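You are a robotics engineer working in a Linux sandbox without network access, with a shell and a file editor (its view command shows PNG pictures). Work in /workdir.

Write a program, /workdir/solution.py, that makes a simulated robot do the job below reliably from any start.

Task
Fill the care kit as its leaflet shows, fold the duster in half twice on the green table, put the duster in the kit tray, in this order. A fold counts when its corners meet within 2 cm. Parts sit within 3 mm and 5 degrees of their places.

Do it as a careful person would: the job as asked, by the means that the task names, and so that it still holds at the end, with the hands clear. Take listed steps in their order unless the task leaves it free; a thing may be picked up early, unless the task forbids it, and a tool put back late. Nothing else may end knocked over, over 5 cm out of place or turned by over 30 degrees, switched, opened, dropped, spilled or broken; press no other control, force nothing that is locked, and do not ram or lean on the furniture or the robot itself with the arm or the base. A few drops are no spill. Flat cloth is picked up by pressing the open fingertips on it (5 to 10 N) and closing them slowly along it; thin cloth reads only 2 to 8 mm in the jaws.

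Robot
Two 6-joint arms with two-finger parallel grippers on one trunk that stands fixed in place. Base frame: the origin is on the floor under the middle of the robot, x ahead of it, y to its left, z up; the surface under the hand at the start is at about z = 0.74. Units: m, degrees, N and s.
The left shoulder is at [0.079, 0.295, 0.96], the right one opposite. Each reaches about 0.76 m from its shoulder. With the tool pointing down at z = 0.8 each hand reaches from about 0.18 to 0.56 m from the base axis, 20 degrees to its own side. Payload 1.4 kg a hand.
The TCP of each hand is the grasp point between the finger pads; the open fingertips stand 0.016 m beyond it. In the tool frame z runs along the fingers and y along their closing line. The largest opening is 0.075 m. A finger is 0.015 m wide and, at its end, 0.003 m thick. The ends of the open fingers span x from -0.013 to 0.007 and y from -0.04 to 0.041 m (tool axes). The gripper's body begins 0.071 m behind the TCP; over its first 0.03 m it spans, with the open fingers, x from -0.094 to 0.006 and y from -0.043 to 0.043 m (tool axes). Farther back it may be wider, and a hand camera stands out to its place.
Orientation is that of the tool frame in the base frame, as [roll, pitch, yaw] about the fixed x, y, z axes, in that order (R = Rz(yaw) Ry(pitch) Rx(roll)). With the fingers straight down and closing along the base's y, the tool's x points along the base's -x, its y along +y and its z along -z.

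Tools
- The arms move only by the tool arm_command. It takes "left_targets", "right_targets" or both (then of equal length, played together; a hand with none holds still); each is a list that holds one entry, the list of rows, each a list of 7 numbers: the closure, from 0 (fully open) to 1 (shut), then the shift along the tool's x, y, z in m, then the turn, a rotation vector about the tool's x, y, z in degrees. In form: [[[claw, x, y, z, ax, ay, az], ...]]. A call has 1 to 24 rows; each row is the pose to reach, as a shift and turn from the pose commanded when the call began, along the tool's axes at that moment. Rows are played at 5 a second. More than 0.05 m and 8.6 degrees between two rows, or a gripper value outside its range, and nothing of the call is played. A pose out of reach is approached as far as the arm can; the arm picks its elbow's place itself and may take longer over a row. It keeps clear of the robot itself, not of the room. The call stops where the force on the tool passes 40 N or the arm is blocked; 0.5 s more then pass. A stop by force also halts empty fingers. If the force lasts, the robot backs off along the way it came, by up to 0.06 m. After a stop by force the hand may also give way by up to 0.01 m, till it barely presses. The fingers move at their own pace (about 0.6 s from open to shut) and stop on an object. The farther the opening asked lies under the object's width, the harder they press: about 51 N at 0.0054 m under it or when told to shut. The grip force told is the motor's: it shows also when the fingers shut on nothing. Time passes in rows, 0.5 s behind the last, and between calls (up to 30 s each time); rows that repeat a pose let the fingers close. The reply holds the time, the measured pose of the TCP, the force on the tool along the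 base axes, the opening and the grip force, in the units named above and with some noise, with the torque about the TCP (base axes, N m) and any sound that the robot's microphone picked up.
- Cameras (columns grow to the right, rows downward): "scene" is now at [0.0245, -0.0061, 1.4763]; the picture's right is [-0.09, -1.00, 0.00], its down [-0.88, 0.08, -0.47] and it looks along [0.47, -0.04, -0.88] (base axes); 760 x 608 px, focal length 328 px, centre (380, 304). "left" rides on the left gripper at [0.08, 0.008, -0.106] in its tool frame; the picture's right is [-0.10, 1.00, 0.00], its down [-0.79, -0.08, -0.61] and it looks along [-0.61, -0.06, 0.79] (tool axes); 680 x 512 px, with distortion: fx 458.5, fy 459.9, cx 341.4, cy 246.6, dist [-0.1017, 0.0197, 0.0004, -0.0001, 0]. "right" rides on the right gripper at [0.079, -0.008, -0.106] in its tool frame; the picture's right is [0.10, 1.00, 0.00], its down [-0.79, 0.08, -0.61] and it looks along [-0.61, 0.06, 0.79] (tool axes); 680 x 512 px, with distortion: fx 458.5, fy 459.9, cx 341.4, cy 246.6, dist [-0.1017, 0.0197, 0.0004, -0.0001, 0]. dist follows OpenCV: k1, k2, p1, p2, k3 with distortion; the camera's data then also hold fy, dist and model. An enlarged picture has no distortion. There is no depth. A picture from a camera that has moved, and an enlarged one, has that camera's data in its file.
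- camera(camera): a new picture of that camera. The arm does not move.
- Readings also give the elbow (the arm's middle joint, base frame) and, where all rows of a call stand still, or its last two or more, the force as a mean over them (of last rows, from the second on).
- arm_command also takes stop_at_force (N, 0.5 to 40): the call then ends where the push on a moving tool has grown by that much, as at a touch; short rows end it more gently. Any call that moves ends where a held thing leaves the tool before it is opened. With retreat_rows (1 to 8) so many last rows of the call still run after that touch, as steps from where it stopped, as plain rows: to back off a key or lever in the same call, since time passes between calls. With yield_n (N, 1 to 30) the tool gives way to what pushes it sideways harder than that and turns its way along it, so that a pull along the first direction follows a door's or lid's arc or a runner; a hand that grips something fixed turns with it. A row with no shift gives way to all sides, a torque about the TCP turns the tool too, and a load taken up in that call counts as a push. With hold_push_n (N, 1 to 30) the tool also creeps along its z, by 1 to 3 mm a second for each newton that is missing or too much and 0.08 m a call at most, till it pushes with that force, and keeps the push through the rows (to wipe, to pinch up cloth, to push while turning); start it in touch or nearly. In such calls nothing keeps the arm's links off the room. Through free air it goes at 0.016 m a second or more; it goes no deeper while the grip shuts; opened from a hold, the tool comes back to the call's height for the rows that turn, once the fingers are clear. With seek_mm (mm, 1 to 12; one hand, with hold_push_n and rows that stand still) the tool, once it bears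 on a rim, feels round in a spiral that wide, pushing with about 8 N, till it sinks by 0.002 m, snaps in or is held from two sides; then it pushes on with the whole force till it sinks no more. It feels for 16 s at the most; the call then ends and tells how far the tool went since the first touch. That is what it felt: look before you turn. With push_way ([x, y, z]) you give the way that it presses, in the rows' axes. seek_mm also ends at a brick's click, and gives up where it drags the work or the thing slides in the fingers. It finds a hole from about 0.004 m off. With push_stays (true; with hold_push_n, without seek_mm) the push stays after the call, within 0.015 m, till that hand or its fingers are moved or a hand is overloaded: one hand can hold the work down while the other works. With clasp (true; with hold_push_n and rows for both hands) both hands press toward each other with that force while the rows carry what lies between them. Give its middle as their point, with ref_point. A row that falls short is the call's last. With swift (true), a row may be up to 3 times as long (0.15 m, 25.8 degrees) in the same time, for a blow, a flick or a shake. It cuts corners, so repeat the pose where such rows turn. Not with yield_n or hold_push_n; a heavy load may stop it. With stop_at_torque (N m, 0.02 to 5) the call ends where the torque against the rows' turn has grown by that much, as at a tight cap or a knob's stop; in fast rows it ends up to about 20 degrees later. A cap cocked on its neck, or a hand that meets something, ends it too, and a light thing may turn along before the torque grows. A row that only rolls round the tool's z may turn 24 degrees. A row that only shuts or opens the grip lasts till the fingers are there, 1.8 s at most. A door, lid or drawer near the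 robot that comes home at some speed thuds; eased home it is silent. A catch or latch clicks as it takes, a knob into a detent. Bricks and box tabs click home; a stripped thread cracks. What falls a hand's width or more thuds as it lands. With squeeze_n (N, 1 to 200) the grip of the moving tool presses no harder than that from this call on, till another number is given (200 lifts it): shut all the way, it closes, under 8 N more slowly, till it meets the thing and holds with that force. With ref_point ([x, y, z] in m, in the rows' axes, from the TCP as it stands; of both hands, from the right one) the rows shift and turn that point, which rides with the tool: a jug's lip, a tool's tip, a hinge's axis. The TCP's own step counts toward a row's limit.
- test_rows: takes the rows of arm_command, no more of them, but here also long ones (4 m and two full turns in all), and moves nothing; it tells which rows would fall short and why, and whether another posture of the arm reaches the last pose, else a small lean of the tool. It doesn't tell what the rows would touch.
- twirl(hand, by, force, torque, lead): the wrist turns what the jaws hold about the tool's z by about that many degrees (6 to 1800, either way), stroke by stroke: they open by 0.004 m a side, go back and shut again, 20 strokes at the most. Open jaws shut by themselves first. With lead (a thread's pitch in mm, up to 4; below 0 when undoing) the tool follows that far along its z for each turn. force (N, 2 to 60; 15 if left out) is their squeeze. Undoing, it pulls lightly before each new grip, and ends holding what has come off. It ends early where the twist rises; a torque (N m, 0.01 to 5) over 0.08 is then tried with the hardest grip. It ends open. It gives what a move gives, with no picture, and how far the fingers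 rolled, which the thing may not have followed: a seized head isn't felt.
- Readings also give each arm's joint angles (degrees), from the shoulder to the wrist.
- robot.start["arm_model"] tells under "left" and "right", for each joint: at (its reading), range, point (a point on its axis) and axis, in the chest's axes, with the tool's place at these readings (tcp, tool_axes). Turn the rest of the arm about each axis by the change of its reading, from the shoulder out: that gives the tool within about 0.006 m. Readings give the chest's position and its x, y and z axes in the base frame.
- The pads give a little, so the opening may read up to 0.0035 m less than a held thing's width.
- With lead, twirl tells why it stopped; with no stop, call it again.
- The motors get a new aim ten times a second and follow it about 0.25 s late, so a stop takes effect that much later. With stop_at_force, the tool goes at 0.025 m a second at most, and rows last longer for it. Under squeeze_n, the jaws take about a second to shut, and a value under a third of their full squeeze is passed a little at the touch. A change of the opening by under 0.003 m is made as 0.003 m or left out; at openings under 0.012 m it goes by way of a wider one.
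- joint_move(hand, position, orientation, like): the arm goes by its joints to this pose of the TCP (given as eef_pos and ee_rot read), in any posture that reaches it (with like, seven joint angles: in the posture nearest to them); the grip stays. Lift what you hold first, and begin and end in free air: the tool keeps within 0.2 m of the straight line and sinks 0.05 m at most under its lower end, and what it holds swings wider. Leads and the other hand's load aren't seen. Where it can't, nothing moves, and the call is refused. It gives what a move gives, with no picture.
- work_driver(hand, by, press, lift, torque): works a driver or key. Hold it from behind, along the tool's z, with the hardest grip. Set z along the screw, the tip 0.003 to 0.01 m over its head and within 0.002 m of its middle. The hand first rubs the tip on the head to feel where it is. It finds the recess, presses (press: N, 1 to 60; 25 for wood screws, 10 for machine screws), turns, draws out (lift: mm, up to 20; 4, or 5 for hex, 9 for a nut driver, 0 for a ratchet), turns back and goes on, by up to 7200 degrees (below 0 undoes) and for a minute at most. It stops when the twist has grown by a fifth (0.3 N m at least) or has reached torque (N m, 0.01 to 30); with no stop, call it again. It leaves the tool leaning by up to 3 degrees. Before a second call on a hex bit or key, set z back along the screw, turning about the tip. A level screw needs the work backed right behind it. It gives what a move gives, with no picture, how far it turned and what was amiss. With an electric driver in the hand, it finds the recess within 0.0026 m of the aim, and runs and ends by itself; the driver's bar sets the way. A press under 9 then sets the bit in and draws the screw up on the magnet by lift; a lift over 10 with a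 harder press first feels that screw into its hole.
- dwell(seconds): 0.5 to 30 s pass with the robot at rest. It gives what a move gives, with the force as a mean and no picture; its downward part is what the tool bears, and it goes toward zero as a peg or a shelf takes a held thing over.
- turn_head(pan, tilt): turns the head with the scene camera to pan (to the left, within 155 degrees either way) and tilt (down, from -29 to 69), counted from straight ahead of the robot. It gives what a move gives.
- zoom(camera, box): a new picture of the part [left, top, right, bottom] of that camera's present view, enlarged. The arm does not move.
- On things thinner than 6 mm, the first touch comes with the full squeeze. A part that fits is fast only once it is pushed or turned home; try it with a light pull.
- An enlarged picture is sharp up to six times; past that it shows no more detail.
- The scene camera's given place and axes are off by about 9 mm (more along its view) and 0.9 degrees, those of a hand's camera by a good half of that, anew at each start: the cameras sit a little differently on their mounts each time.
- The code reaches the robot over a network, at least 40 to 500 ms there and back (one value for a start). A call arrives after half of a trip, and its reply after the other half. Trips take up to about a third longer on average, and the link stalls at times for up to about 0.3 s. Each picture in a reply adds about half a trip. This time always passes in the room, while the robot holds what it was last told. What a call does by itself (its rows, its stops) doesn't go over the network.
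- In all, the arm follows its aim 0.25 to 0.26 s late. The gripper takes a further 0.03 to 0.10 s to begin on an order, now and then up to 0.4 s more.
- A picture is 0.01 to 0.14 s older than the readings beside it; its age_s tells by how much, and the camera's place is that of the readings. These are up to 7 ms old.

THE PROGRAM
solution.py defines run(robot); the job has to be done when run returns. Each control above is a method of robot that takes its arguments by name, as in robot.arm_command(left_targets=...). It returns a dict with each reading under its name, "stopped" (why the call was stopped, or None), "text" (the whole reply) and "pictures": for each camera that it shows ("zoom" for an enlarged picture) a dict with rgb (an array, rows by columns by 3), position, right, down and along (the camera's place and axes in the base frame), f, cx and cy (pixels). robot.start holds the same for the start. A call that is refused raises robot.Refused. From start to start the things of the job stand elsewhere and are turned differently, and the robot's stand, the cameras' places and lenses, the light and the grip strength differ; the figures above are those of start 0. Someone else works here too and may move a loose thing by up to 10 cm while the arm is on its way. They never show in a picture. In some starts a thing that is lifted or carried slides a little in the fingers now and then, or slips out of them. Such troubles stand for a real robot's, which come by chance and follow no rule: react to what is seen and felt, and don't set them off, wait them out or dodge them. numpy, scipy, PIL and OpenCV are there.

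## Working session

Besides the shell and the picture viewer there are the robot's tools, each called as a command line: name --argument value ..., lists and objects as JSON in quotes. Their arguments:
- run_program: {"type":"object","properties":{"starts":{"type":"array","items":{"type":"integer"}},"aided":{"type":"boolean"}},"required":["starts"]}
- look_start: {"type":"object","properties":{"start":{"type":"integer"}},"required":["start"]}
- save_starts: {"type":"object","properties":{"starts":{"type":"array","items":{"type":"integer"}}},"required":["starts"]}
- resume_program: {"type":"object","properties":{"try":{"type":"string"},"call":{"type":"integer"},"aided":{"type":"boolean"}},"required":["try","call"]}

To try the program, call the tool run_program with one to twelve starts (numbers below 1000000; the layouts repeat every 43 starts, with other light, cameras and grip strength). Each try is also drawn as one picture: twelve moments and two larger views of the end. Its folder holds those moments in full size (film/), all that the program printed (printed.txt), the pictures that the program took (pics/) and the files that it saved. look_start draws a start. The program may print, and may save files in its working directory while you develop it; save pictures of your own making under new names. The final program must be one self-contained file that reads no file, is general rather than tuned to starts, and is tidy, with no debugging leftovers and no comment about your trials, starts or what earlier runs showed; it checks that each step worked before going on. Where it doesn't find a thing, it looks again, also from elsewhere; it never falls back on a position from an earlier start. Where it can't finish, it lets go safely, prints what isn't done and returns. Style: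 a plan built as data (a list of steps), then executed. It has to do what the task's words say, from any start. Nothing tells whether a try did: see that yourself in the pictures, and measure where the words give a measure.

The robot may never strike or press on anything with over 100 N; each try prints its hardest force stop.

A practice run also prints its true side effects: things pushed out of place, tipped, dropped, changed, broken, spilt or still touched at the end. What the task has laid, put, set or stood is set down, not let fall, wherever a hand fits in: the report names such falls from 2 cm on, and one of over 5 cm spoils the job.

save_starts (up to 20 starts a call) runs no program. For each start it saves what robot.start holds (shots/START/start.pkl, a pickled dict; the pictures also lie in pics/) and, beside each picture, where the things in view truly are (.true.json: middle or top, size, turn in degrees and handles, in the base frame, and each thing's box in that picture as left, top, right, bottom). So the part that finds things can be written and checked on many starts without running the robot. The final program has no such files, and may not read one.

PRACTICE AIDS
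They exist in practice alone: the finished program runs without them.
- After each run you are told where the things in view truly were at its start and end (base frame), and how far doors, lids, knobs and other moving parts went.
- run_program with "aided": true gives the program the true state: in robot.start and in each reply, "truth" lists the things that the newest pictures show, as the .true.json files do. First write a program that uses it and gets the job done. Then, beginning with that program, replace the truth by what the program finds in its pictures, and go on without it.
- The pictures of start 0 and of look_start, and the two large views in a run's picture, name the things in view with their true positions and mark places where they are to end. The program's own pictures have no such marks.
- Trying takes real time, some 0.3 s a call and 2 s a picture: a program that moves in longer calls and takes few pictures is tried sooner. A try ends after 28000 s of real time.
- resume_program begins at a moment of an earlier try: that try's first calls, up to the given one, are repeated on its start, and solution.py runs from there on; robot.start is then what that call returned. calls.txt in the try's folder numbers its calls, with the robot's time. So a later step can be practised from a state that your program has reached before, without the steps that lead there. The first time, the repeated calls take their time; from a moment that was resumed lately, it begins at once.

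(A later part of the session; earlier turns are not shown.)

```bash
cd /workdir && cat src/d_tray.py && cat src/g_cell.py
```

```text
# ---------------------------------------------------------------- the tray and the parts

TRAY_SIZE = np.array([0.316, 0.236])
TRAY_FLOOR, BLOCK_TOP, WALL_TOP = 0.745, 0.757, 0.766
BLOCK_FRONT, HOLES_X, WALL, HOLE_DEPTH = 0.07, 0.114, 0.006, BLOCK_TOP - TRAY_FLOOR

# drums: radius, bottom and top of the cylinders that make a part; rings: radius and height of the lines round it;
# hole: its y in the tray and its radius; tips: heights for the fingertips; redness: log red to green of its top.
Part = namedtuple("Part", "name drums rings hole tips redness")
TIN = Part("polish tin", ((0.0272, 0.0, 0.0205), (0.028, 0.0205, 0.03)), ((0.0274, 0.003), (0.0274, 0.0212)),
           (0.0812, 0.0292), (0.014,), (-9, 9))
BOTTLE = Part("oil bottle", ((0.0167, 0.0, 0.05), (0.011, 0.0636, 0.078)), ((0.017, 0.0016), (0.0172, 0.0144), (0.017, 0.0443)),
              (0.0217, 0.0188), (0.032, 0.024), (-9, 0.25))
BRUSH = Part("buffing brush", ((0.0198, 0.0, 0.02), (0.0182, 0.0216, 0.0384)), ((0.0196, 0.0011), (0.0173, 0.0225)),
             (-0.0299, 0.0217), (0.012,), (-9, 0.3))
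DARK_STICK = Part("dark filler stick", ((0.0093, 0.0, 0.0502),), ((0.009, 0.0003), (0.0093, 0.016), (0.0091, 0.0281)),
                  (-0.0696, 0.0112), (0.028, 0.037), (0.28, 9))
LIGHT_STICK = Part("light filler stick", ((0.0095, 0.0, 0.0502),), ((0.0095, 0.0007), (0.0097, 0.0162), (0.0098, 0.0283)),
                   (-0.0994, 0.0112), (0.028, 0.037), (-0.15, 0.28))
PARTS = TIN, BOTTLE, BRUSH, DARK_STICK, LIGHT_STICK
UPRIGHT, ON_ITS_SIDE = np.eye(3), turned([0.0, np.pi / 2, 0.0])


def standing(at):
    return Pose(np.asarray(at, float), UPRIGHT)


def stands(pose):
    return pose.axes[2, 2] > 0.7


def level_pose(place):
    return Pose(at_height(place, 0.0), about_z(np.degrees(place[2])))


def hole_floor(tray, part):
    return level_pose(tray).outward([HOLES_X, part.hole[0], TRAY_FLOOR])


def tray_edges(tray):
    """The edges of the tray that show from above: the block's top with its holes, and the walls' tops."""
    x, y = TRAY_SIZE / 2
    edges = [arc(np.array([HOLES_X, part.hole[0], BLOCK_TOP]), part.hole[1], 14 + int(part.hole[1] * 1000)) for part in PARTS]
    edges += [segment((front, -y + WALL, BLOCK_TOP), (front, y - WALL, BLOCK_TOP), 30) for front in (x, BLOCK_FRONT)]
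    edges += [segment((-x + WALL, -y + WALL, WALL_TOP), (-x + WALL, y - WALL, WALL_TOP), 20)]
    for side in (-1, 1):
        edges += [segment((BLOCK_FRONT + 0.01, side * y, BLOCK_TOP), (x, side * y, BLOCK_TOP), 12),
                  segment((-x + WALL, side * (y - WALL), WALL_TOP), (BLOCK_FRONT, side * (y - WALL), WALL_TOP), 20)]
    points, tangents = joined(edges)
    return level_pose(tray).outward(points), tangents @ level_pose(tray).axes.T


def fit_tray(view, tray, free):
    """The tray's place, fitted from a rough one, or None if it is not there."""
    points, tangents = tray_edges(tray)
    middle = points.mean(0)
    shift = best_shift(view, points, tangents, 25 * view.pixels_per_mm(middle), view.smooth, free)
    tray = tray + flat(view.on_plane(view.project(middle) + shift, middle[2]) - middle)
    tray, share = fit_model(view, tray_edges, tray, [0.02, 0.02, 0.1], (9, 6, 4, 3, 2), free)
    return tray if share > 0.6 else None


def part_points(part, pose):
    return pose.outward(np.vstack([arc(UP * z, radius, 16)[0] for radius, low, high in part.drums
                                   for z in np.linspace(low, high, 4)]))


def sunk(part):
    """What shows of a part that sits in its hole."""
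    return part._replace(drums=tuple((radius, max(low, HOLE_DEPTH), high) for radius, low, high in part.drums),
                         rings=tuple(ring for ring in part.rings if ring[1] > HOLE_DEPTH))


def outline(part, pose, eye):
    """The edges of a part as an eye sees them: its sides, the near half of its rings, and its top."""
    local = pose.inward(eye)
    toward = np.arctan2(local[1], local[0])
    half = np.arccos(min(part.drums[0][0] / max(norm(local[:2]), 1e-6), 0.9))
    edges = [arc(UP * z, radius, 7 + int(radius * 500), toward - 0.85 * half, toward + 0.85 * half) for radius, z in part.rings]
    for radius, low, high in part.drums:
        for angle in (toward - half, toward + half):
            side = radius * np.array([np.cos(angle), np.sin(angle), 0.0])
            edges.append(segment(side + UP * low, side + UP * high, 2 + int((high - low) * 300)))
    span = np.pi if local[2] > high else half
    points, tangents = joined(edges + [arc(UP * high, radius, 12 + int(radius * 800), toward - span, toward + span)])
    return pose.outward(points), tangents @ pose.axes.T


def find_part(view, part, spots, free, attitudes=(UPRIGHT,), least=0.3):
    """The pose of a part that has one of the attitudes and its foot on or near one of the spots, or None."""
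    green, best = greenness(view), (least, None)
    for axes in attitudes:
        tops = view.project(spots + axes[:, 2] * (part.drums[-1][2] - 0.003))[:, None]
        redness = sample(view.tones, tops)[:, 0, 1]
        likely = spots[view.shows(tops[:, 0], -15) & (sample(green, tops)[:, 0, 0] < 0.8)
                       & (redness > part.redness[0]) & (redness < part.redness[1])]
        tiles = np.unique(likely // (0.05, 0.05, 0.003), axis=0, return_inverse=True)[1].ravel()
        for tile in set(tiles):
            group = likely[tiles == tile]
            middle = group.mean(0)
            points, tangents = outline(part, Pose(middle, axes), view.eye)
            step = max(1.5, 1.3 * view.pixels_per_mm(middle))
            pixels, normals = view.project(points + (group - middle)[:, None]), view.normals(points, tangents)[1]
            worth = edge_worth(view, view.smooth, pixels, normals, step, free).mean(1)
            if worth.max() > best[0]:
                best = worth.max(), Pose(group[worth.argmax()], axes)
    if best[1] is None:
        return None

    def moved(x):
        return best[1].turned_about(best[1].outward(UP * 0.025), turned(UP * x[2])).shifted(flat(x))

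    x, share = fit_model(view, lambda x: outline(part, moved(x), view.eye), np.zeros(3), [0.01, 0.01, 0.1],
                         (2 + 2 * view.pixels_per_mm(best[1].at), 3, 2), free)
    print('   find', part.name, mm(moved(x).at), round(share, 2), round(best[0], 2)) #D
    return moved(x) if share > (0.5 if len(attitudes) == 1 else 0.57) else None


def spots_round(middle, half_x, half_y, pitch=0.002):
    return middle + np.stack(np.meshgrid(np.arange(-half_x, half_x, pitch), np.arange(-half_y, half_y, pitch), [0.0]), -1).reshape(-1, 3)


def leaflet_end(view, table):
    """How far to the left the leaflet stands."""
    spots = at_height(table, TABLE_Z) + np.c_[np.full(150, 0.14), np.linspace(-0.15, 0.3, 150), np.zeros(150)]
    green = sample(greenness(view), view.project(spots)[:, None])[:, 0, 0] > 0.5
    return spots[(ndimage.minimum_filter1d(green, 3)).argmax() if green.any() else -1, 1]


def gap_to_drum(points, radius, top):
    aside, above = norm(points[:, :2]) - radius, points[:, 2] - top
    return np.where((aside > 0) & (above > 0), np.hypot(aside, above), np.maximum(aside, above))


def gap_to_box(points, low, high):
    outside = np.maximum(np.asarray(low) - points, points - high)
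    return norm(np.maximum(outside, 0)) + np.minimum(outside.max(1), 0)


# ---------------------------------------------------------------- the workplace

HEAD_TILT = 54
HEAD_WAYS = (0, HEAD_TILT), (0, HEAD_TILT + 8), (10, HEAD_TILT), (-10, HEAD_TILT)
# Where each hand looks at the duster from: ahead and outward of its middle, height, turn and lean.
SIGHTS = ((-0.10, 0.04, 0.97, 0, 0), (-0.03, 0.0, 0.93, 35, 10), (-0.14, 0.10, 0.89, 0, 28), (0.03, 0.10, 0.90, -30, 20),
          (0.08, 0.03, 0.88, 0, 30), (-0.06, -0.10, 0.88, 0, 14), (-0.10, 0.02, 0.88, -35, 4))


class Cell(Body):
    """The robot with what it knows of its table."""

    def __init__(self, robot):
        super().__init__(robot)
        self.head = self.table = self.rim = self.tray = self.leaflet = None
        self.parts, self.seated, self.loads, self.misses = {}, set(), {}, []
        self.mount, self.casts = np.zeros(6), {}

    def from_head(self, at=None, half_width=0.28):
        """A picture from the head, whole or enlarged about a point."""
        box = None
        if at is not None:
            half = np.array([1.0, 0.8]) * half_width * 1000 * self.head.pixels_per_mm(at)
            middle = np.clip(self.head.project(at), half, self.head.size - half)
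            box = np.r_[middle - half, middle + half]
        return View(self.picture("scene", box), self.casts["scene"]).nudged(self.mount)

    def from_hand(self, arm, box=None):
        """A picture from a hand at rest, in the place that its readings give."""
        self.call("dwell", seconds=0.5)
        picture = self.picture(arm.name, box)
        if self.casts.get(arm.name) is None and box is None:
            self.casts[arm.name] = colour_cast(View(picture))
        return View(picture, self.casts.get(arm.name))

    def survey_table(self):
        self.park_both()
        for pan, tilt in HEAD_WAYS:
            self.call("turn_head", pan=pan, tilt=tilt)
            picture = self.picture("scene")
            self.casts["scene"] = colour_cast(View(picture))
            self.head, self.mount = View(picture, self.casts["scene"]), np.zeros(6)
            place = find_rectangle(self.head, greenness(self.head), TABLE_SIZE, TABLE_Z, 20)
            if place is None:
                continue
            close = [self.from_head(at_height(place, TABLE_Z) + (x, y, 0)) for x in (-0.16, 0.16) for y in (0.25, -0.25)]
            table, mount, matching = fit_table(self.head, close, place)
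            if matching > 120:
                self.table, self.mount, self.head = table, mount, self.head.nudged(mount)
                return
        raise Trouble("the green table was not found")

    def looks_round(self):
        """Gives the caller a first look and then further ones, each with the head turned another way."""
        self.park_both()
        yield
        for pan, tilt in HEAD_WAYS[::-1]:
            self.call("turn_head", pan=pan, tilt=tilt)
            self.head = self.from_head()
            yield

    def survey_duster(self):
        for _ in self.looks_round():
            rough = duster_rim(self.from_head())
            rim = rough and duster_rim(self.from_head(rough[0].mean(0), 0.27))
            if rim is not None:
                self.rim = rim
                return
        raise Trouble("the duster was not found")

    def unhidden(self, view, free=None, but=None):
        """The mask without the pixels that known parts cover."""
        free = np.ones(view.size[::-1], np.float32) if free is None else free
        for part, pose in self.parts.items():
            if part is not but and (pose.at - view.eye) @ view.axes[:, 2] > 0.05:
                free = masked(view, free, part_points(part, pose), 2)
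        return free

    def survey_tray(self):
        """Finds the tray, and with it the parts that sit in it. Returns a close picture of it."""
        for _ in self.looks_round():
            wide = self.from_head(at_height(self.table, TABLE_Z), 0.55)
            rough = find_rectangle(wide, (1 - greenness(wide)) * (1 - yellowness(wide)), TRAY_SIZE, BLOCK_TOP, 44)
            if rough is None:
                continue
            view = self.from_head(at_height(rough, BLOCK_TOP) + (0.02, 0, 0), 0.2)
            self.parts = {part: standing(hole_floor(rough, part)) for part in self.seated}
            tray = fit_tray(view, rough, self.unhidden(view))
            if tray is not None:
                self.tray, self.leaflet = tray, leaflet_end(wide, self.table)
                self.parts = {part: standing(hole_floor(tray, part)) for part in self.seated}
                return view
        raise Trouble("the kit tray was not found")

    def sits_in_hole(self, view, part):
        hole = hole_floor(self.tray, part)
        pose = find_part(view, sunk(part), spots_round(hole, 0.014, 0.014, 0.001), self.unhidden(view, but=part), least=0.38)
        print('   sits', part.name, pose is not None and mm(pose.at - hole)) #D
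        return pose is not None and norm(pose.at - hole) < 0.0045

    def search(self, view, part, free=None, fallen=False):
        """Looks for a part in a picture, on the table and in the tray."""
        spots = spots_round(at_height(self.table, TABLE_Z), *TABLE_SIZE / 2, 0.003 if fallen else 0.002)
        in_tray = level_pose(self.tray).inward(spots)
        on_tray = (np.abs(in_tray[:, :2]) < TRAY_SIZE / 2).all(1)
        spots[on_tray, 2] = np.where(in_tray[on_tray, 0] > BLOCK_FRONT, BLOCK_TOP, TRAY_FLOOR)
        room = (spots[:, 1] > self.leaflet) | (spots[:, 0] < self.table[0] + 0.09)
        for other, pose in self.parts.items():
            room &= norm((spots - pose.at)[:, :2]) > other.drums[0][0] + part.drums[0][0] - 0.004
        attitudes = [about_z(turn) @ ON_ITS_SIDE for turn in range(0, 360, 12)] if fallen else [UPRIGHT]
        pose = find_part(view, part, spots[room] + UP * part.drums[0][0] * fallen, self.unhidden(view, free), attitudes)
        if pose is not None:
            self.parts[part] = pose

    def views_of_table(self):
        """Ever closer pictures of the table, from the head and then from the hands, each with its mask."""
        middle = at_height(self.table, TABLE_Z)
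        for x, y, half_width in ((-0.05, 0.22, 0.37), (-0.12, -0.2, 0.28), (-0.14, 0.2, 0.3), (0.1, 0.28, 0.26)):
            yield self.from_head(middle + (x, y, 0), half_width), None
        for arm, x, y in ((self.left, -0.2, 0.3), (self.left, 0.0, 0.3), (self.left, -0.2, 0.05), (self.right, -0.2, -0.2)):
            self.travel(arm, arm.drawn_in(Pose(middle + (x - 0.08, y, 0.23), attitude(0, 0))))
            view = self.sight(arm)[0]
            free = arm.free_of_hand(view)
            self.park(arm)
            yield view, free

    def survey_kit(self, wanted):
        """Finds tray, duster and parts anew; for a wanted part that doesn't show, looks again from elsewhere."""
        if self.sits_in_hole(self.survey_tray(), wanted):
            self.seated.add(wanted)
            self.parts[wanted] = standing(hole_floor(self.tray, wanted))
            return
        self.survey_duster()
        for count, (view, free) in enumerate(self.views_of_table()):
            for part in PARTS:
                if part not in self.parts:
                    self.search(view, part, free)
            if wanted not in self.parts and count:
                self.search(view, wanted, free, fallen=True)
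            if wanted in self.parts:
                return
        raise Trouble(f"the {wanted.name} was not found on the table")

    def landmarks(self, eye):
        points, tangents = table_edges(self.table)
        open_side = (points[:, 0] < self.table[0]) | (points[:, 1] > self.table[1] + 0.2)
        edges = [self.rim, (points[open_side], tangents[open_side])]
        return joined(edges if self.tray is None else edges + [tray_edges(self.tray)])

    def sight(self, arm, edges=None, carried=None):
        """A picture from a hand in its true place, and the tool's pose by the known edges in it, or None."""
        def fit(view, prior):
            free = self.unhidden(view, arm.free_of_hand(view))
            if carried is not None:
                free = masked(view, free, carried, 6)
            return fit_edges(view, prior, edges or self.landmarks(view.eye), free)

        seen = arm.learn(self.from_hand(arm), fit); keep(self, arm, *seen); return seen #D
        return arm.learn(self.from_hand(arm), fit)

    def find_fingertips(self, arm):
        middle = self.rim[0].mean(0)
        for height, back in ((0.88, 0.08), (0.91, 0.1), (0.86, 0.04)):
            self.travel(arm, leaning(arm, np.zeros(3), at_height(middle - back * unit(flat(middle - arm.base)), height)))
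            view = self.from_hand(arm, (150, 66, 530, 352))
            pixels = fingertip_pixels(view, view.project(arm.reading.outward(TIP_CORNERS)))
            if pixels is not None:
                return arm.learn_tips(view, pixels)
        raise Trouble(f"the {arm.name} fingertips could not be made out")

    def calibrate(self, arm):
        self.survey_duster()
        self.grip([arm], WIDEST)
        self.find_fingertips(arm)
        middle, seen = flat(self.rim[0].mean(0)), 0
        for ahead, outward, height, turn, lean in SIGHTS:
            pose = leaning(arm, np.zeros(3), middle + (ahead, outward * arm.side, height), turn * arm.side, lean)
            if pose is not None:
                self.travel(arm, pose)
                seen += self.sight(arm)[1] is not None
        self.park(arm)
        arm.calibrated = seen >= 4
```

```bash
cd /workdir && cat src/c_view.py && cat src/k_plan.py && ls runs/129_start232/pics | head -150 | tr '\n' ' '; cat runs/129_start232/pics/092_*.json
```

```text
# ---------------------------------------------------------------- pictures

class View:
    """A picture and its camera. The columns of `axes` are right, down and along.

    `tones` holds log brightness and the log ratios of red and of blue to green, less the colour cast.
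    """

    def __init__(self, picture, cast=None):
        cast = (0.0, 0.0) if cast is None else cast
        self.rgb = np.asarray(picture["rgb"], np.float32)
        self.eye = np.array(picture["position"], float)
        self.axes = Rotation.from_matrix(np.array([picture[k] for k in ("right", "down", "along")]).T).as_matrix()
        self.focal = np.array([picture["f"], picture.get("fy", picture["f"])])
        self.centre = np.array([picture["cx"], picture["cy"]]) - 0.5
        self.lens = np.array(picture.get("dist", (0.0, 0.0)), float)[:2]
        self.size = np.array(self.rgb.shape[1::-1])
        self.smooth = cv2.GaussianBlur(self.rgb, (0, 0), 0.9)
        red, green, blue = np.log(cv2.GaussianBlur(self.rgb, (0, 0), 1.2) + 8).transpose(2, 0, 1)
        self.tones = np.dstack([green, red - green - cast[0], blue - green - cast[1]]).astype(np.float32)

    def placed(self, eye, axes):
        view = object.__new__(View)
        view.__dict__.update(self.__dict__, eye=eye, axes=axes)
        return view

    def nudged(self, x):
        """The same picture, its camera shifted and turned along its own axes."""
        return self.placed(self.eye + self.axes @ x[:3], self.axes @ turned(x[3:6]))

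    def bend(self, n):
        r2 = np.minimum((n * n).sum(-1, keepdims=True), 2.0)
        return 1 + self.lens[0] * r2 + self.lens[1] * r2 * r2

    def project(self, points):
        v = (np.asarray(points) - self.eye) @ self.axes
        n = v[..., :2] / np.maximum(v[..., 2:], 1e-3)
        return n * self.bend(n) * self.focal + self.centre

    def ray(self, pixels):
        n = seen = (np.asarray(pixels, float) - self.centre) / self.focal
        for _ in range(6):
            n = seen / self.bend(n)
        return np.concatenate([n, np.ones_like(n[..., :1])], -1) @ self.axes.T

    def on_plane(self, pixels, z):
        ray = self.ray(pixels)
        return self.eye + ray * (z - self.eye[2]) / np.minimum(ray[..., 2:], -1e-3)

    def shows(self, pixels, margin=2):
        return ((pixels >= margin) & (pixels < self.size - 1 - margin)).all(-1)

    def pixels_per_mm(self, point):
        return self.focal[0] * 1e-3 / ((point - self.eye) @ self.axes[:, 2])

    def normals(self, points, tangents):
        """Where edge points appear, and the direction across the edge there."""
        pixels = self.project(points)
        along = unit(self.project(points + tangents * 1e-4) - pixels)
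        return pixels, np.stack([-along[:, 1], along[:, 0]], 1)


def sample(image, pixels):
    """The image's values at a two-dimensional array of pixels."""
    pixels = np.clip(pixels, -1, 4000).astype(np.float32)
    parts = [cv2.remap(image, pixels[i:i + 30000], None, cv2.INTER_LINEAR, borderMode=cv2.BORDER_REPLICATE)
             for i in range(0, len(pixels), 30000)]
    return np.concatenate(parts).reshape(*pixels.shape[:2], -1)


def largest_patch(mask):
    count, labels, sizes, _ = cv2.connectedComponentsWithStats(mask.astype(np.uint8))
    return labels == 1 + sizes[1:, cv2.CC_STAT_AREA].argmax() if count > 1 else np.zeros(mask.shape, bool)


def border(mask):
    """The pixels round a mask's largest patch, in order."""
    contours = cv2.findContours(mask.astype(np.uint8), cv2.RETR_EXTERNAL, cv2.CHAIN_APPROX_NONE)[0]
    return max(contours, key=cv2.contourArea)[:, 0].astype(float) if contours else np.zeros((0, 2))


Edges = namedtuple("Edges", "index pixels normals")


def find_edges(view, points, tangents, reach, image=None, free=None):
    """For each point of a model edge, the strongest edge in the picture within `reach` pixels across it."""
    image = view.smooth if image is None else image
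    pixels, normals = view.normals(points, tangents)
    offsets = np.arange(-reach - 0.5, reach + 0.6, 0.5)
    profile = sample(image, pixels[:, None] + normals[:, None] * offsets[:, None])
    slope = norm(profile[:, 2:] - profile[:, :-2])
    peak = np.clip(slope.argmax(1), 1, slope.shape[1] - 2)
    before, top, after = (slope[np.arange(len(peak)), peak + k] for k in (-1, 0, 1))
    offset = offsets[peak + 1] + 0.25 * (before - after) / np.minimum(before - 2 * top + after, -1e-6)
    good = (top >= before) & (top >= after) & (top > 1.5) & view.shows(pixels, reach + 1)
    if free is not None:
        good &= sample(free, pixels[:, None])[:, 0, 0] > 0.5
    return Edges(np.flatnonzero(good), (pixels + normals * offset[:, None])[good], normals[good])


def misfit(view, points, edges):
    """How many pixels the model's points lie off the edges found for them."""
    return ((view.project(points[edges.index]) - edges.pixels) * edges.normals).sum(1)


def edge_worth(view, image, pixels, normals, step, free=None):
    """Near 1 where the image has an edge across the normal, else near 0 or below."""
    along = normals[..., ::-1] * (1, -1)
    across, along = (norm(sample(image, pixels + way * step) - sample(image, pixels - way * step)) for way in (normals, along))
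    worth = (across - along) / (across + along + 12) * view.shows(pixels)
    return worth if free is None else worth * sample(free, pixels)[..., 0]


def best_shift(view, points, tangents, reach, image, free=None):
    """The shift in pixels that lays a model's edges best on the picture's."""
    pixels, normals = view.normals(points, tangents)
    step = max(1.5, reach / 25)
    steps = np.arange(-reach, reach + 0.1, step)
    shifts = np.stack(np.meshgrid(steps, steps), -1).reshape(-1, 1, 2)
    worth = edge_worth(view, cv2.GaussianBlur(image, (0, 0), step / 1.5), pixels + shifts, normals, step, free)
    return shifts[worth.sum(1).argmax(), 0]


def masked(view, free, points, margin):
    """The mask without the pixels that a convex thing covers."""
    hull, free = cv2.convexHull(np.round(np.clip(view.project(points), -9000, 9000)).astype(np.int32)), free.copy()
    cv2.fillConvexPoly(free, hull, 0.0)
    cv2.polylines(free, [hull], True, 0.0, 1 + int(2 * margin))
    return free


def fit_model(view, model, x, spread, reaches, free=None):
    """Lays the edges that `model` gives for x on the picture. Returns x and the share of the visible ones that match."""
    mean = np.array(x, float)
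    for reach in reaches:
        found = find_edges(view, *model(x), reach, free=free)
        x = solve(lambda x: misfit(view, model(x)[0], found), x, mean, spread, reach / 3)[0]
    points = model(x)[0]
    pixels = view.project(points)
    visible = view.shows(pixels, 4) * (1 if free is None else sample(free, pixels[:, None])[:, 0, 0])
    near = max(1.2, 0.6 * view.pixels_per_mm(points.mean(0)))
    return x, (np.abs(misfit(view, points, found)) < near).sum() / max(visible.sum(), 0.35 * len(points))



# ---------------------------------------------------------------- the plan

# done looks whether the aim is reached; act works toward it from what done has seen, at most so many times.
Step = namedtuple("Step", "aim act done tries")


def plan(cell):
    return [
        Step("find the green table", cell.survey_table, lambda: cell.table is not None, 2),
        *(Step(f"calibrate the {arm.name} arm", partial(cell.calibrate, arm), partial(getattr, arm, "calibrated"), 3) for arm in cell.arms),
        *(Step(f"seat the {part.name}", partial(seat, cell, part), partial(is_seated, cell, part), 7) for part in PARTS),
        Step("fold the duster in half", partial(fold_across, cell), partial(is_folded, cell, STRIP), 3),
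        Step("turn the duster for its second fold", partial(turn_strip, cell), partial(runs_ahead, cell), 3),
        Step("fold the duster in half again", partial(fold_lengthwise, cell), partial(is_folded, cell, SQUARE), 3),
        Step("put the duster in the kit tray", partial(stow, cell), partial(is_stowed, cell), 5),
        Step("even out the duster's corners", partial(even_out, cell), partial(corners_meet, cell), 3),
        Step("end with the hands clear and every part in its hole", cell.park_both, partial(kit_is_full, cell), 1),
    ]


def empty_hands(cell):
    """Sets down what the hands still hold, and raises them."""
    with_cloth = [arm for arm in cell.arms if arm not in cell.loads and arm.opening == 0 and holds_cloth(arm)]
    if with_cloth:
        lowest = min(arm.pose.outward(TIP)[2] for arm in with_cloth)
        floor = WALL_TOP if clearance(cell, at_height(cell.right.pose.at, TABLE_Z)[None]) < 0.02 else TABLE_Z
        cell.move({arm: [arm.pose.shifted(UP * min(0.0, floor + 0.006 - lowest))] for arm in with_cloth}, 0.012, limp=True)
        cell.grip(with_cloth, 0.03, 5, limp=True)
    for arm in cell.arms:
        load = cell.loads.get(arm)
        if load and holds(arm, load.part):
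            set_on_duster(cell, arm, load)
        cell.loads.pop(arm, None)
        if arm.pose.at[2] < TRAVEL_Z - 0.01:
            cell.grip([arm], min(WIDEST, arm.width + 0.008), squeeze_n=200, limp=True)
            cell.move({arm: [arm.pose.shifted(UP * 0.025), arm.drawn_in(arm.pose.raised_to(TRAVEL_Z))]}, 0.015, limp=True)


def carry_out(cell, step):
    """Works at a step until its aim is seen to be reached. Returns whether it is."""
    for tries_left in range(step.tries, -1, -1):
        try:
            empty_hands(cell)
            if step.done():
                return True
            if tries_left:
                step.act()
        except (Trouble, ValueError) as trouble:
            print(f"Trouble on the way to {step.aim}: {trouble}.")
            if not isinstance(trouble, Trouble): print(traceback.format_exc()[-500:]) #D
    return False


def run(robot):
    cell = Cell(robot)
    steps = plan(cell)
    while steps and carry_out(cell, steps[0]):
        print(f"Done: {steps.pop(0).aim}.")
    for step in steps:
        print(f"Not done: {step.aim}.")
    with suppress(Trouble):
        empty_hands(cell)
        cell.park_both()
000_left.json 000_left.png 000_right.json 000_right.png 000_scene.json 000_scene.png 005_scene.json 005_scene.png 006_zoom.json 006_zoom.png 007_zoom.json 007_zoom.png 008_zoom.json 008_zoom.png 009_zoom.json 009_zoom.png 010_scene.json 010_scene.png 011_zoom.json 011_zoom.png 016_zoom.json 016_zoom.png 019_left.json 019_left.png 023_left.json 023_left.png 027_left.json 027_left.png 030_left.json 030_left.png 034_left.json 034_left.png 038_left.json 038_left.png 041_left.json 041_left.png 044_scene.json 044_scene.png 045_zoom.json 045_zoom.png 050_zoom.json 050_zoom.png 054_right.json 054_right.png 057_right.json 057_right.png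 061_right.json 061_right.png 065_right.json 065_right.png 068_right.json 068_right.png 072_right.json 072_right.png 076_right.json 076_right.png 078_zoom.json 078_zoom.png 080_zoom.json 080_zoom.png 081_scene.json 081_scene.png 082_zoom.json 082_zoom.png 083_zoom.json 083_zoom.png 088_left.json 088_left.png 092_left.json 092_left.png 097_zoom.json 097_zoom.png 098_zoom.json 098_zoom.png 099_scene.json 099_scene.png 100_zoom.json 100_zoom.png 101_zoom.json 101_zoom.png 106_left.json 106_left.png 109_left.json 109_left.png 114_zoom.json 114_zoom.png 115_zoom.json 115_zoom.png 116_scene.json 116_scene.png 117_zoom.json 117_zoom.png 118_zoom.json 118_zoom.png 123_left.json 123_left.png 126_left.json 126_left.png 131_zoom.json 131_zoom.png 132_zoom.json 132_zoom.png 133_scene.json 133_scene.png 134_zoom.json 134_zoom.png 135_zoom.json 135_zoom.png 140_left.json 140_left.png 143_left.json 143_left.png 148_zoom.json 148_zoom.png 149_zoom.json 149_zoom.png 150_scene.json 150_scene.png 151_zoom.json 151_zoom.png 152_zoom.json 152_zoom.png 157_left.json 157_left.png 160_left.json 160_left.png 164_zoom.json 164_zoom.png 166_zoom.json 166_zoom.png 167_scene.json 167_scene.png 168_zoom.json 168_zoom.png 169_zoom.json 169_zoom.png 173_left.json 173_left.png 177_left.json 177_left.png 181_zoom.json 181_zoom.png 182_zoom.json 182_zoom.png 183_scene.json 183_scene.png 184_zoom.json 184_zoom.png 185_zoom.json 185_zoom.png {"position": [0.2403, 0.3283, 0.8981], "right": [-0.1224, 0.9925, -0.0049], "down": [0.6527, 0.0842, 0.753], "along": [0.7477, 0.089, -0.658], "f": 458.5, "cx": 341.4, "cy": 246.6, "fy": 459.9, "dist": [-0.1017, 0.0197, 0.0004, -0.0001, 0], "model": "radial", "age_s": 0.029}
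```

```bash
cd /workdir && cat src/e_arm.py && head -100 runs/129_start232/calls.txt | cut -c1-150
```

```text
# ---------------------------------------------------------------- the arms

WIDEST = 0.075
WRIST, CAMERA = np.array([-0.044, 0.0, -0.1663]), np.array([0.088, 0.0, -0.117])
STAND_FRONT, STAND_TOP = 0.165, 0.84
UPPER_ARM, FOREARM, WRIST_LINK, SHOULDER_OUT = 0.264, 0.2522, 0.074, 0.02
FINGERTIP = np.array([0.003, 0.0, 0.016])
TIP_CORNERS = np.array([[0.005, -0.0392, 0.016], [0.005, 0.0392, 0.016]])
# A finger's sections from its tip back: z, thickness, and x of its two edges.
FINGER = np.array([[0.016, 0.0035, -0.004, 0.006], [0.011, 0.0045, -0.011, 0.006],
                   [-0.010, 0.0085, -0.030, 0.006], [-0.054, 0.025, -0.074, 0.006], [-0.071, 0.027, -0.094, 0.006]])

# What the readings leave out, and how large each part of it may be.
JOINTS, SAG, BASE_SHIFT, BASE_TURN, LINKS, MOUNT = (slice(a, b) for a, b in
                                                    ((0, 6), (6, 9), (9, 12), (12, 15), (15, 18), (18, 24)))
BIAS_SPREAD = np.r_[0.012, 0.025, 0.025, 0.045, 0.035, 0.035, 0.035, 0.06, 0.1,
                    0.014, 0.01, 0.005, 0.007, 0.014, 0.007, [0.002] * 3, [0.004] * 3, [0.007] * 3]
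DRIFT = np.diag(np.r_[BIAS_SPREAD[:MOUNT.start] * 0.025, np.zeros(6)] ** 2)
PLAY = np.diag(np.r_[[0.0006] * 3, [0.002] * 3] ** 2)


def finger_points(opening, side):
    """Points all over one finger, in the tool frame."""
    z = np.r_[np.arange(0.016, -0.02, -0.004), np.arange(-0.02, -0.072, -0.0085)]
    thick, back, front = (np.interp(-z, -FINGER[:, 0], column) for column in FINGER.T[1:])
    return np.vstack([np.c_[back + (front - back) * a, side * (opening / 2 + thick * b), z]
                      for a in np.linspace(0, 1, 6) for b in (0, 1)])


def box_points(low, high, pitch=0.012):
    return np.stack(np.meshgrid(*(np.linspace(a, b, 2 + int((b - a) / pitch)) for a, b in zip(low, high))), -1).reshape(-1, 3)


HAND = np.vstack([box_points((-0.094, -0.05, -0.101), (0.006, 0.05, -0.071), 0.015),
                  box_points((0.068, -0.028, -0.137), (0.108, 0.028, -0.097), 0.01),
                  box_points((0.0, -0.02, -0.16), (0.07, 0.02, -0.11), 0.02),
                  box_points((-0.075, -0.035, -0.2), (-0.01, 0.035, -0.1), 0.02)])


class Arm:
    """One arm. Its readings are some degrees off, so it learns their bias from what its camera sees."""

    def __init__(self, name, start):
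        self.name, self.side = name, 1 if name == "left" else -1
        self.base = np.array([0.06, 0.3 * self.side, 0.96])
        self.bias, self.doubt = np.zeros(len(BIAS_SPREAD)), np.diag(BIAS_SPREAD ** 2)
        self.opening, self.calibrated = WIDEST, False
        self.update(start)

    def update(self, reply):
        angles = reply[self.name + "_ee_rot"]
        self.reading = Pose(np.array(reply[self.name + "_eef_pos"], float),
                            Rotation.from_euler("xyz", angles, degrees=True).as_matrix())
        self.width, self.squeeze = reply[self.name + "_gripper_width"], reply[self.name + "_grasp_force"]
        self.force = np.array(reply[self.name + "_ft_force"], float)

    def skeleton(self, reading):
        """Shoulder, elbow, the two wrist joints, and the axis that the arm bends about."""
        wrist = reading.outward(WRIST)
        ahead = unit(flat(wrist - self.base))
        across = np.cross(UP, ahead)
        pitch = wrist - WRIST_LINK * unit(reading.axes[:, 2] - across * (reading.axes[:, 2] @ across))
        shoulder = self.base + SHOULDER_OUT * ahead
        span, line = norm(pitch - shoulder), unit(pitch - shoulder)
        along = (span ** 2 + UPPER_ARM ** 2 - FOREARM ** 2) / (2 * span)
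        elbow = shoulder + line * along + np.cross(line, across) * np.sqrt(max(UPPER_ARM ** 2 - along ** 2, 0.0))
        return shoulder, elbow, pitch, wrist, across

    def true(self, reading, bias=None):
        """Where the tool is when it reads so."""
        bias = self.bias if bias is None else bias
        *chain, across = self.skeleton(reading)
        links = unit(np.diff(chain, axis=0))
        axes = UP, across, across, across, np.cross(across, links[2]), reading.axes[:, 2]
        weight = reading.outward([-0.03, 0.0, -0.11])
        turns = bias[JOINTS].copy()
        turns[1:4] += bias[SAG] * ((weight - chain[:3]) @ np.cross(across, UP))
        pose = reading.shifted(bias[LINKS] @ links)
        for point, axis, turn in reversed(list(zip([self.base, *chain, chain[3]], axes, turns))):
            pose = pose.turned_about(point, turned(axis * turn))
        return pose.turned_about(self.base, turned(bias[BASE_TURN])).shifted(bias[BASE_SHIFT])

    def aim(self, pose):
        """What the tool has to read to be at a pose."""
        reading = pose
        for _ in range(3):
            got = self.true(reading)
            reading = Pose(reading.at + pose.at - got.at, pose.axes @ got.axes.T @ reading.axes)
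        return reading

    @property
    def pose(self):
        return self.true(self.reading)

    def leeway(self, pose):
        """How far a pose is inside the arm's limits, a degree of a joint counting as 2 mm. Below 0 it is outside."""
        reading = self.aim(pose)
        shoulder, elbow, pitch, wrist, across = self.skeleton(reading)
        link, forearm, span = unit(wrist - pitch), unit(pitch - elbow), norm(pitch - shoulder)
        bend = np.degrees(np.arctan2(np.cross(forearm, link) @ across, forearm @ link))
        roll = np.degrees(np.arccos(np.clip(reading.axes[:, 0] @ np.cross(across, link), -1, 1)))
        camera = reading.outward(CAMERA)
        return min(UPPER_ARM + FOREARM - span, span - 0.13, norm(flat(wrist - self.base)) - 0.09,
                   0.002 * (88 - abs(bend - 13.8)), 0.002 * (118 - roll), norm(flat(camera - self.base)) - 0.075,
                   max(camera[0] - STAND_FRONT, camera[2] - STAND_TOP) - 0.026)

    def reaches(self, pose, spare=0.01):
        return self.leeway(pose) > spare

    def drawn_in(self, pose):
        """The pose, moved toward the arm's base or away from it as far as its reach requires."""
        inward = unit(flat(self.base - pose.at))
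        moved = (pose.shifted(inward * way) for way in sorted(np.arange(-20, 50) * 0.004, key=abs))
        return next((p for p in moved if self.reaches(p)), pose)

    def heading_to(self, point):
        return bearing(point - self.base)

    def camera(self, view, bias):
        """Where the camera was that took a picture at the present reading."""
        tool = self.true(self.reading, bias)
        axes = tool.axes @ turned(bias[MOUNT][3:]) @ self.reading.axes.T @ view.axes
        return Pose(tool.outward(self.reading.inward(view.eye) + bias[MOUNT][:3]), axes)

    def free_of_hand(self, view):
        """1 where the picture shows the room, 0 where it may show the hand itself."""
        free, pose = np.ones(view.size[::-1], np.float32), self.pose
        shapes = [finger_points(self.width, side) for side in (-1, 1)]
        for shape in shapes + [box_points((-0.09, -0.068, -0.085), (0.008, 0.068, -0.062))]:
            free = masked(view, free, pose.outward(shape), 3 * view.pixels_per_mm(pose.at))
        return free

    def learn_tips(self, view, pixels):
        """Takes in where the corners of the open fingertips appear in a picture."""
        def residuals(bias):
            corners = self.true(self.reading, bias).outward(TIP_CORNERS)
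            return (view.placed(*self.camera(view, bias)).project(corners) - pixels).ravel()

        for scale in (40.0, 8.0):
            bias = solve(residuals, self.bias, self.bias, self.doubt, scale, 8)[0]
        self.bias, self.doubt = solve(residuals, bias, self.bias, self.doubt, 1.5)

    def learn(self, view, fit):
        """Takes in a picture of known things. Returns it in its true place, and the tool's pose by it, or None.

        `fit` gets the picture where it should be and the covariance of that; it returns a nudge and its covariance.
        """
        expected = self.camera(view, self.bias)
        self.doubt = self.doubt + DRIFT
        tool = self.pose #D
        slope = slopes(lambda bias: expected.gap(self.camera(view, bias)), self.bias, np.eye(len(self.bias)) * 0.01) / 0.01
        prior = slope @ self.doubt @ slope.T + PLAY
        found = fit(view.placed(*expected), prior)
        if found is None or found[0] @ np.linalg.solve(prior, found[0]) > 100:
            print('   learn', self.name, 'FAILED', found is not None and mm(found[0])) #D
            return view.placed(*expected), None
        gain = self.doubt @ slope.T @ np.linalg.inv(prior)
        self.bias = self.bias + gain @ found[0]
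        self.doubt = self.doubt - gain @ (prior - found[1]) @ gain.T
        seen, expected = view.placed(*expected).nudged(found[0]), self.camera(view, self.bias)
        print('   learn', self.name, mm(self.pose.at - tool.at), mm(Pose(seen.eye, seen.axes).carrying(expected.own(self.pose)).at - self.pose.at)) #D
        return seen, Pose(seen.eye, seen.axes).carrying(expected.own(self.pose))


# ---------------------------------------------------------------- moving and looking

ROWS_A_CALL = 24
TRAVEL_Z = 0.88


def row_count(start, end, step, degrees):
    gap = start.gap(end)
    return int(max(norm(gap[:3]) / step, np.degrees(norm(gap[3:])) / degrees)) + 1


class Trouble(Exception):
    """Something that the job needs has not worked."""


class Body:
    """The robot's controls, in true poses."""

    def __init__(self, robot):
        self.robot = robot
        self.left, self.right = self.arms = Arm("left", robot.start), Arm("right", robot.start)
        self.stopped = None

    def call(self, control, **arguments):
        try:
            reply = getattr(self.robot, control)(**arguments)
        except self.robot.Refused as refusal:
            raise Trouble(f"the robot refused a call: {refusal}") from None
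        for arm in self.arms:
            arm.update(reply)
        self.stopped = reply["stopped"]
        return reply["text"]

    def picture(self, camera, box=None):
        if box is None:
            return self.robot.camera(camera=camera)["pictures"][camera]
        return self.robot.zoom(camera=camera, box=[int(v) for v in box])["pictures"]["zoom"]

    def play(self, rows, limp=False, **options):
        """Plays, for each arm, rows of (reading, opening). Returns whether they ran to their end.

        A limp load may seem to leave the jaws while it shifts in them; then the rows go on.
        """
        while any(rows.values()):
            limits = (0.1, 18) if options.get("swift") else (0.045, 8)
            lead_in = max(row_count(arm.reading, steps[0][0], *limits) for arm, steps in rows.items())
            targets = {}
            for arm, steps in rows.items():
                steps[:1] = [(arm.reading.toward(steps[0][0], (i + 1) / lead_in), steps[0][1]) for i in range(lead_in)]
                gaps = [(arm.reading.gap(reading), opening) for reading, opening in steps[:ROWS_A_CALL]]
                targets[arm.name + "_targets"] = [[[float(1 - opening / WIDEST), *gap[:3].tolist(), *np.degrees(gap[3:]).tolist()]
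                                                   for gap, opening in gaps]]
            last = re.search(r"stopped in row (\d+)", self.call("arm_command", **targets, **options))
            played = max(int(last[1]), 1) if last else ROWS_A_CALL
            for arm, steps in rows.items():
                arm.opening = steps[:played][-1][1]
                del steps[:played]
            if self.stopped and not (limp and "left the tool" in self.stopped):
                return False
        return True

    def rows_through(self, paths, step, degrees=6.5, before=None):
        """Rows that take each arm through its poses in straight lines, the arms in step with each other."""
        rows = before or {arm: [] for arm in paths}
        for poses in zip(*paths.values()):
            legs = {arm: (rows[arm][-1][0] if rows[arm] else arm.reading, arm.aim(pose)) for arm, pose in zip(paths, poses)}
            count = max(row_count(a, b, step, degrees) for a, b in legs.values())
            for arm, (a, b) in legs.items():
                rows[arm] += [(a.toward(b, (i + 1) / count), arm.opening) for i in range(count)]
        return rows

    def move(self, paths, step=0.03, **options):
        return self.play(self.rows_through(paths, step), **options)

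    def settle(self, poses, within=0.001, tries=3):
        """Corrects what the soft joints have left of a move. Small turns are let be, as they would unsettle the place."""
        for _ in range(tries):
            off = {}
            for arm, pose in poses.items():
                gap = arm.pose.gap(pose)
                if norm(gap[3:]) > 0.02:
                    off[arm] = [pose]
                elif norm(gap[:3]) > within:
                    off[arm] = [arm.pose._replace(at=pose.at)]
            if not off or not self.move(off, step=0.01):
                return

    def grip(self, arms, opening, rows=1, **options):
        steps = {arm: [(arm.reading, w) for w in np.linspace(arm.opening, opening, rows + 1)[1:]] for arm in arms}
        return self.play(steps, **options)

    def travel(self, arm, pose, height=TRAVEL_Z):
        """Goes up, over everything on the table, and down to a pose. The wrist never rolls round by its back."""
        start, end = arm.pose.raised_to(height), pose.raised_to(height)
        ring = min(0.25, *(norm(flat(p.at - arm.base)) for p in (start, end)))
        swings = [arm.heading_to(p.at) for p in (start, end)]
        rolls = [(bearing(np.cross(p.axes[:, 1], UP)) - swing + 180) % 360 - 180 for p, swing in zip((start, end), swings)]
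        upright = [Pose(p.at, about_z(-swing - roll) @ p.axes) for p, swing, roll in zip((start, end), swings, rolls)]
        path = []
        for share in np.linspace(0, 1, 5):
            at, axes = upright[0].toward(upright[1], share)
            at = at + unit(flat(at - arm.base)) * max(0.0, ring - norm(flat(at - arm.base)))
            path.append(arm.drawn_in(Pose(at, about_z(arm.heading_to(at) + np.interp(share, (0, 1), rolls)) @ axes)))
        rows = self.rows_through({arm: path[:1] * 2}, 0.04)
        rows = self.rows_through({arm: path[1:] + path[-1:]}, 0.08, 15, rows)
        if not self.play(self.rows_through({arm: [pose]}, 0.03, before=rows), swift=True):
            raise Trouble(f"the {arm.name} arm was stopped on its way: {self.stopped}")

    def park(self, arm):
        """Takes an arm aside, out of the head's view of the table."""
        pose = Pose(arm.base + (0.07, 0.26 * arm.side, 0.02), attitude(75 * arm.side, 0))
        if norm(arm.pose.at - pose.at) > 0.05:
            self.travel(arm, pose)

    def park_both(self):
        for arm in sorted(self.arms, key=lambda arm: arm.pose.at[0]):
            self.park(arm)


def leaning(arm, tool_point, at, turn=0.0, least=0, most=56):
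    """The least leaning pose within reach that brings a point of the tool to a place, or None."""
    for lean in range(least, most + 1, 2):
        pose = placing(tool_point, at, attitude(arm.heading_to(at) + turn, lean))
        if arm.reaches(pose):
            return pose
    return None

1 3.1 s arm_command
2 6.5 s arm_command
3 7.7 s turn_head
4 7.9 s camera
5 8.5 s zoom
6 8.8 s zoom
7 9.2 s zoom
8 9.5 s zoom
9 9.9 s camera
10 10.2 s zoom
11 11.2 s arm_command
12 14.7 s arm_command
13 15.9 s dwell
14 16.1 s zoom
15 18.8 s arm_command
16 20.0 s dwell
17 20.2 s camera
18 23.0 s arm_command
19 24.2 s dwell
20 24.3 s camera
21 27.0 s arm_command
22 28.2 s dwell
23 28.4 s camera
24 31.1 s arm_command
25 32.3 s dwell
26 32.5 s camera
27 35.2 s arm_command
28 36.4 s dwell
29 36.6 s camera
30 39.2 s arm_command
31 40.5 s dwell
32 40.7 s camera
33 43.3 s arm_command
34 44.5 s dwell
35 44.8 s camera
36 49.0 s arm_command
37 49.2 s camera
38 49.5 s zoom
39 50.5 s arm_command
40 54.5 s arm_command
41 55.7 s dwell
42 55.9 s zoom
43 58.6 s arm_command
44 59.8 s dwell
45 60.0 s camera
46 62.8 s arm_command
47 64.0 s dwell
48 64.2 s camera
49 66.8 s arm_command
50 68.0 s dwell
51 68.2 s camera
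52 70.9 s arm_command
53 72.1 s dwell
54 72.3 s camera
55 74.9 s arm_command
56 76.0 s dwell
57 76.2 s camera
58 78.8 s arm_command
59 80.0 s dwell
60 80.3 s camera
61 82.9 s arm_command
62 84.1 s dwell
63 84.4 s camera
64 89.0 s arm_command
65 89.2 s zoom
66 90.1 s zoom
67 90.6 s camera
68 90.9 s zoom
69 91.2 s zoom
70 96.3 s arm_command
71 99.5 s arm_command
72 100.7 s dwell
73 100.9 s camera
74 102.9 s arm_command
75 104.2 s dwell
76 104.6 s camera
77 106.0 s arm_command
78 107.9 s arm_command
79 111.0 s arm_command
80 111.2 s zoom
81 112.0 s zoom
82 112.5 s camera
83 112.8 s zoom
84 113.2 s zoom
85 118.3 s arm_command
86 121.5 s arm_command
87 122.7 s dwell
88 122.8 s camera
89 125.0 s arm_command
90 126.2 s dwell
91 126.5 s camera
92 127.8 s arm_command
93 129.7 s arm_command
94 133.0 s arm_command
95 133.2 s zoom
96 134.0 s zoom
97 134.5 s camera
98 134.8 s zoom
99 135.1 s zoom
100 140.2 s arm_command
```

```bash
cd /workdir && cat mk.sh build.sh; ls dev; ls runs/129_start232; head -c 1500 runs/129_start232/*.txt | tail -30; ls shots | head -50 | tr '\n' ' '; sed -n 1,60p src/b_geom.py
```

```text
#!/bin/sh
cd /workdir; cat src/*.py dev/devx.py "$@" > solution.py; python3 -m py_compile solution.py
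#!/bin/sh
# the final program: the sources without their development lines
cd /workdir; python3 dev/tidy.py; python3 -m py_compile final.py; python3 -m pyflakes final.py 2>/dev/null; wc final.py
base.py
cal
camx.pkl
cb.py
cc.py
cd.py
ce.py
cf.py
cg.py
ch.py
cs.py
d060.pkl
devx.py
e1.py
e2.py
e3.py
e4.py
e5.py
endp.py
hb.py
he.py
holds.pkl
hs.py
ka.py
kb.py
kc.py
kin0.py
last.py
lib.py
ln.py
mg.py
mk3.py
mk4.py
mock.py
mock2.py
mont.py
nip.py
ov.py
pick.py
poses.pkl
queue.json
rep.py
src_062
src_066
src_072
src_108
t1.py
t10.py
t11.py
t12.py
t13.py
t14.py
t15.py
t16.py
t2.py
t20.py
t21.py
t22.py
t23.py
t24.py
t25.py
t3.py
t30.py
t31.py
t32.py
t33.py
t4.py
t40.py
t41.py
t42.py
t43.py
t44.py
t45.py
t46.py
t47.py
t5.py
t50.py
t51.py
t6.py
t60.py
t61.py
t7.py
t70.py
t71.py
t72.py
t8.py
t9.py
tab.pkl
tg.py
tidy.py
tilt.py
vis.py
wa.py
wc.py
wv.py
x0.npy
x1.py
x10.py
x11.py
x12.py
x13.py
x14.py
x15.py
x16.py
x17.py
x18.py
x19.py
x2.py
x20.py
x21.py
x22.py
x23.py
x3.py
x4.py
x5.py
x6.py
x7.py
x8.py
x9.py
xc.py
xd.py
xe.py
xf.py
xg.py
xh.py
xi.py
xj.py
xk.py
xl.py
y1.py
ya.py
yb.py
yc.py
yd.py
ye.py
yf.py
yg.py
yh.py
yi.py
yj.py
yk.py
yl.py
ym.py
yn.py
yo.py
yp.py
yq.py
yr.py
ys.py
za.py
zb.py
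zc.py
zz.py
calls.txt
film
film.png
pics
printed.txt
solution.py
77 106.0 s arm_command
78 107.9 s arm_command
79 111.0 s arm_command
80 111.2 s zoom
81 112.0 s zoom
82 112.5 s camera
83 112.8 s zoom

==> runs/129_start232/printed.txt <==
Done: find the green table.
Done: calibrate the left arm.
Done: calibrate the right arm.
Trouble on the way to seat the polish tin: the polish tin is no longer where it was.
Trouble on the way to seat the polish tin: the polish tin is no longer where it was.
Trouble on the way to seat the polish tin: the polish tin is no longer where it was.
Trouble on the way to seat the polish tin: the polish tin is no longer where it was.
Trouble on the way to seat the polish tin: the polish tin is no longer where it was.
Trouble on the way to seat the polish tin: the polish tin is no longer where it was.
Trouble on the way to seat the polish tin: the polish tin is no longer where it was.
Not done: seat the polish tin.
Not done: seat the oil bottle.
Not done: seat the buffing brush.
Not done: seat the dark filler stick.
Not done: seat the light filler stick.
Not done: fold the duster in half.
Not done: turn the duster for its second fold.
Not done: fold the duster in half again.
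Not done: put the duster in the kit tray.
Not done: even out the duster's corners.
Not done: end with the hands clear and every part in its hole.
0 1 10 11 12 13 14 15 16 17 18 19 2 20 21 22 23 24 25 26 27 28 29 3 30 31 32 33 34 35 36 37 38 39 4 40 41 42 43 44 45 5 6 7 8 9 # ---------------------------------------------------------------- geometry

UP = np.array([0.0, 0.0, 1.0])
TABLE_Z = 0.74


def unit(v):
    v = np.asarray(v, float)
    return v / np.maximum(np.linalg.norm(v, axis=-1, keepdims=True), 1e-12)


def norm(v):
    return np.linalg.norm(v, axis=-1)


def at_height(p, z):
    return np.array([p[0], p[1], z])


def flat(v):
    return at_height(v, 0.0)


def bearing(v):
    return np.degrees(np.arctan2(v[1], v[0]))


def turned(rotvec):
    return cv2.Rodrigues(np.asarray(rotvec, float))[0]


def about_z(degrees):
    return turned(UP * np.radians(degrees))


def rotvec_of(matrix):
    return Rotation.from_matrix(matrix).as_rotvec()


def segment(a, b, n):
    """Points along a straight edge, with their tangents."""
    a, b = np.asarray(a, float), np.asarray(b, float)
    return a + (b - a) * (np.arange(n)[:, None] + 0.5) / n, np.tile(unit(b - a), (n, 1))


def arc(centre, radius, n, start=0.0, end=2 * np.pi, axes=np.eye(3)):
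    """Points along a circular edge, with their tangents."""
    a = (start + (np.arange(n) + 0.5) / n * (end - start))[:, None]
    return (centre + radius * (np.cos(a) * axes[0] + np.sin(a) * axes[1]),
            np.cos(a) * axes[1] - np.sin(a) * axes[0])


def joined(edges):
    return np.vstack([e[0] for e in edges]), np.vstack([e[1] for e in edges])


def slopes(function, x, steps):
    """How a function changes along each of the steps, as columns."""
    value = function(x)
    return np.stack([(function(x + step * 1e-3) - value) / 1e-3 for step in steps], 1)
```

save_starts --starts '[232]'

```text
shots/232: start.pkl, pics/000_scene.true.json, pics/000_right.true.json, pics/000_left.true.json
```

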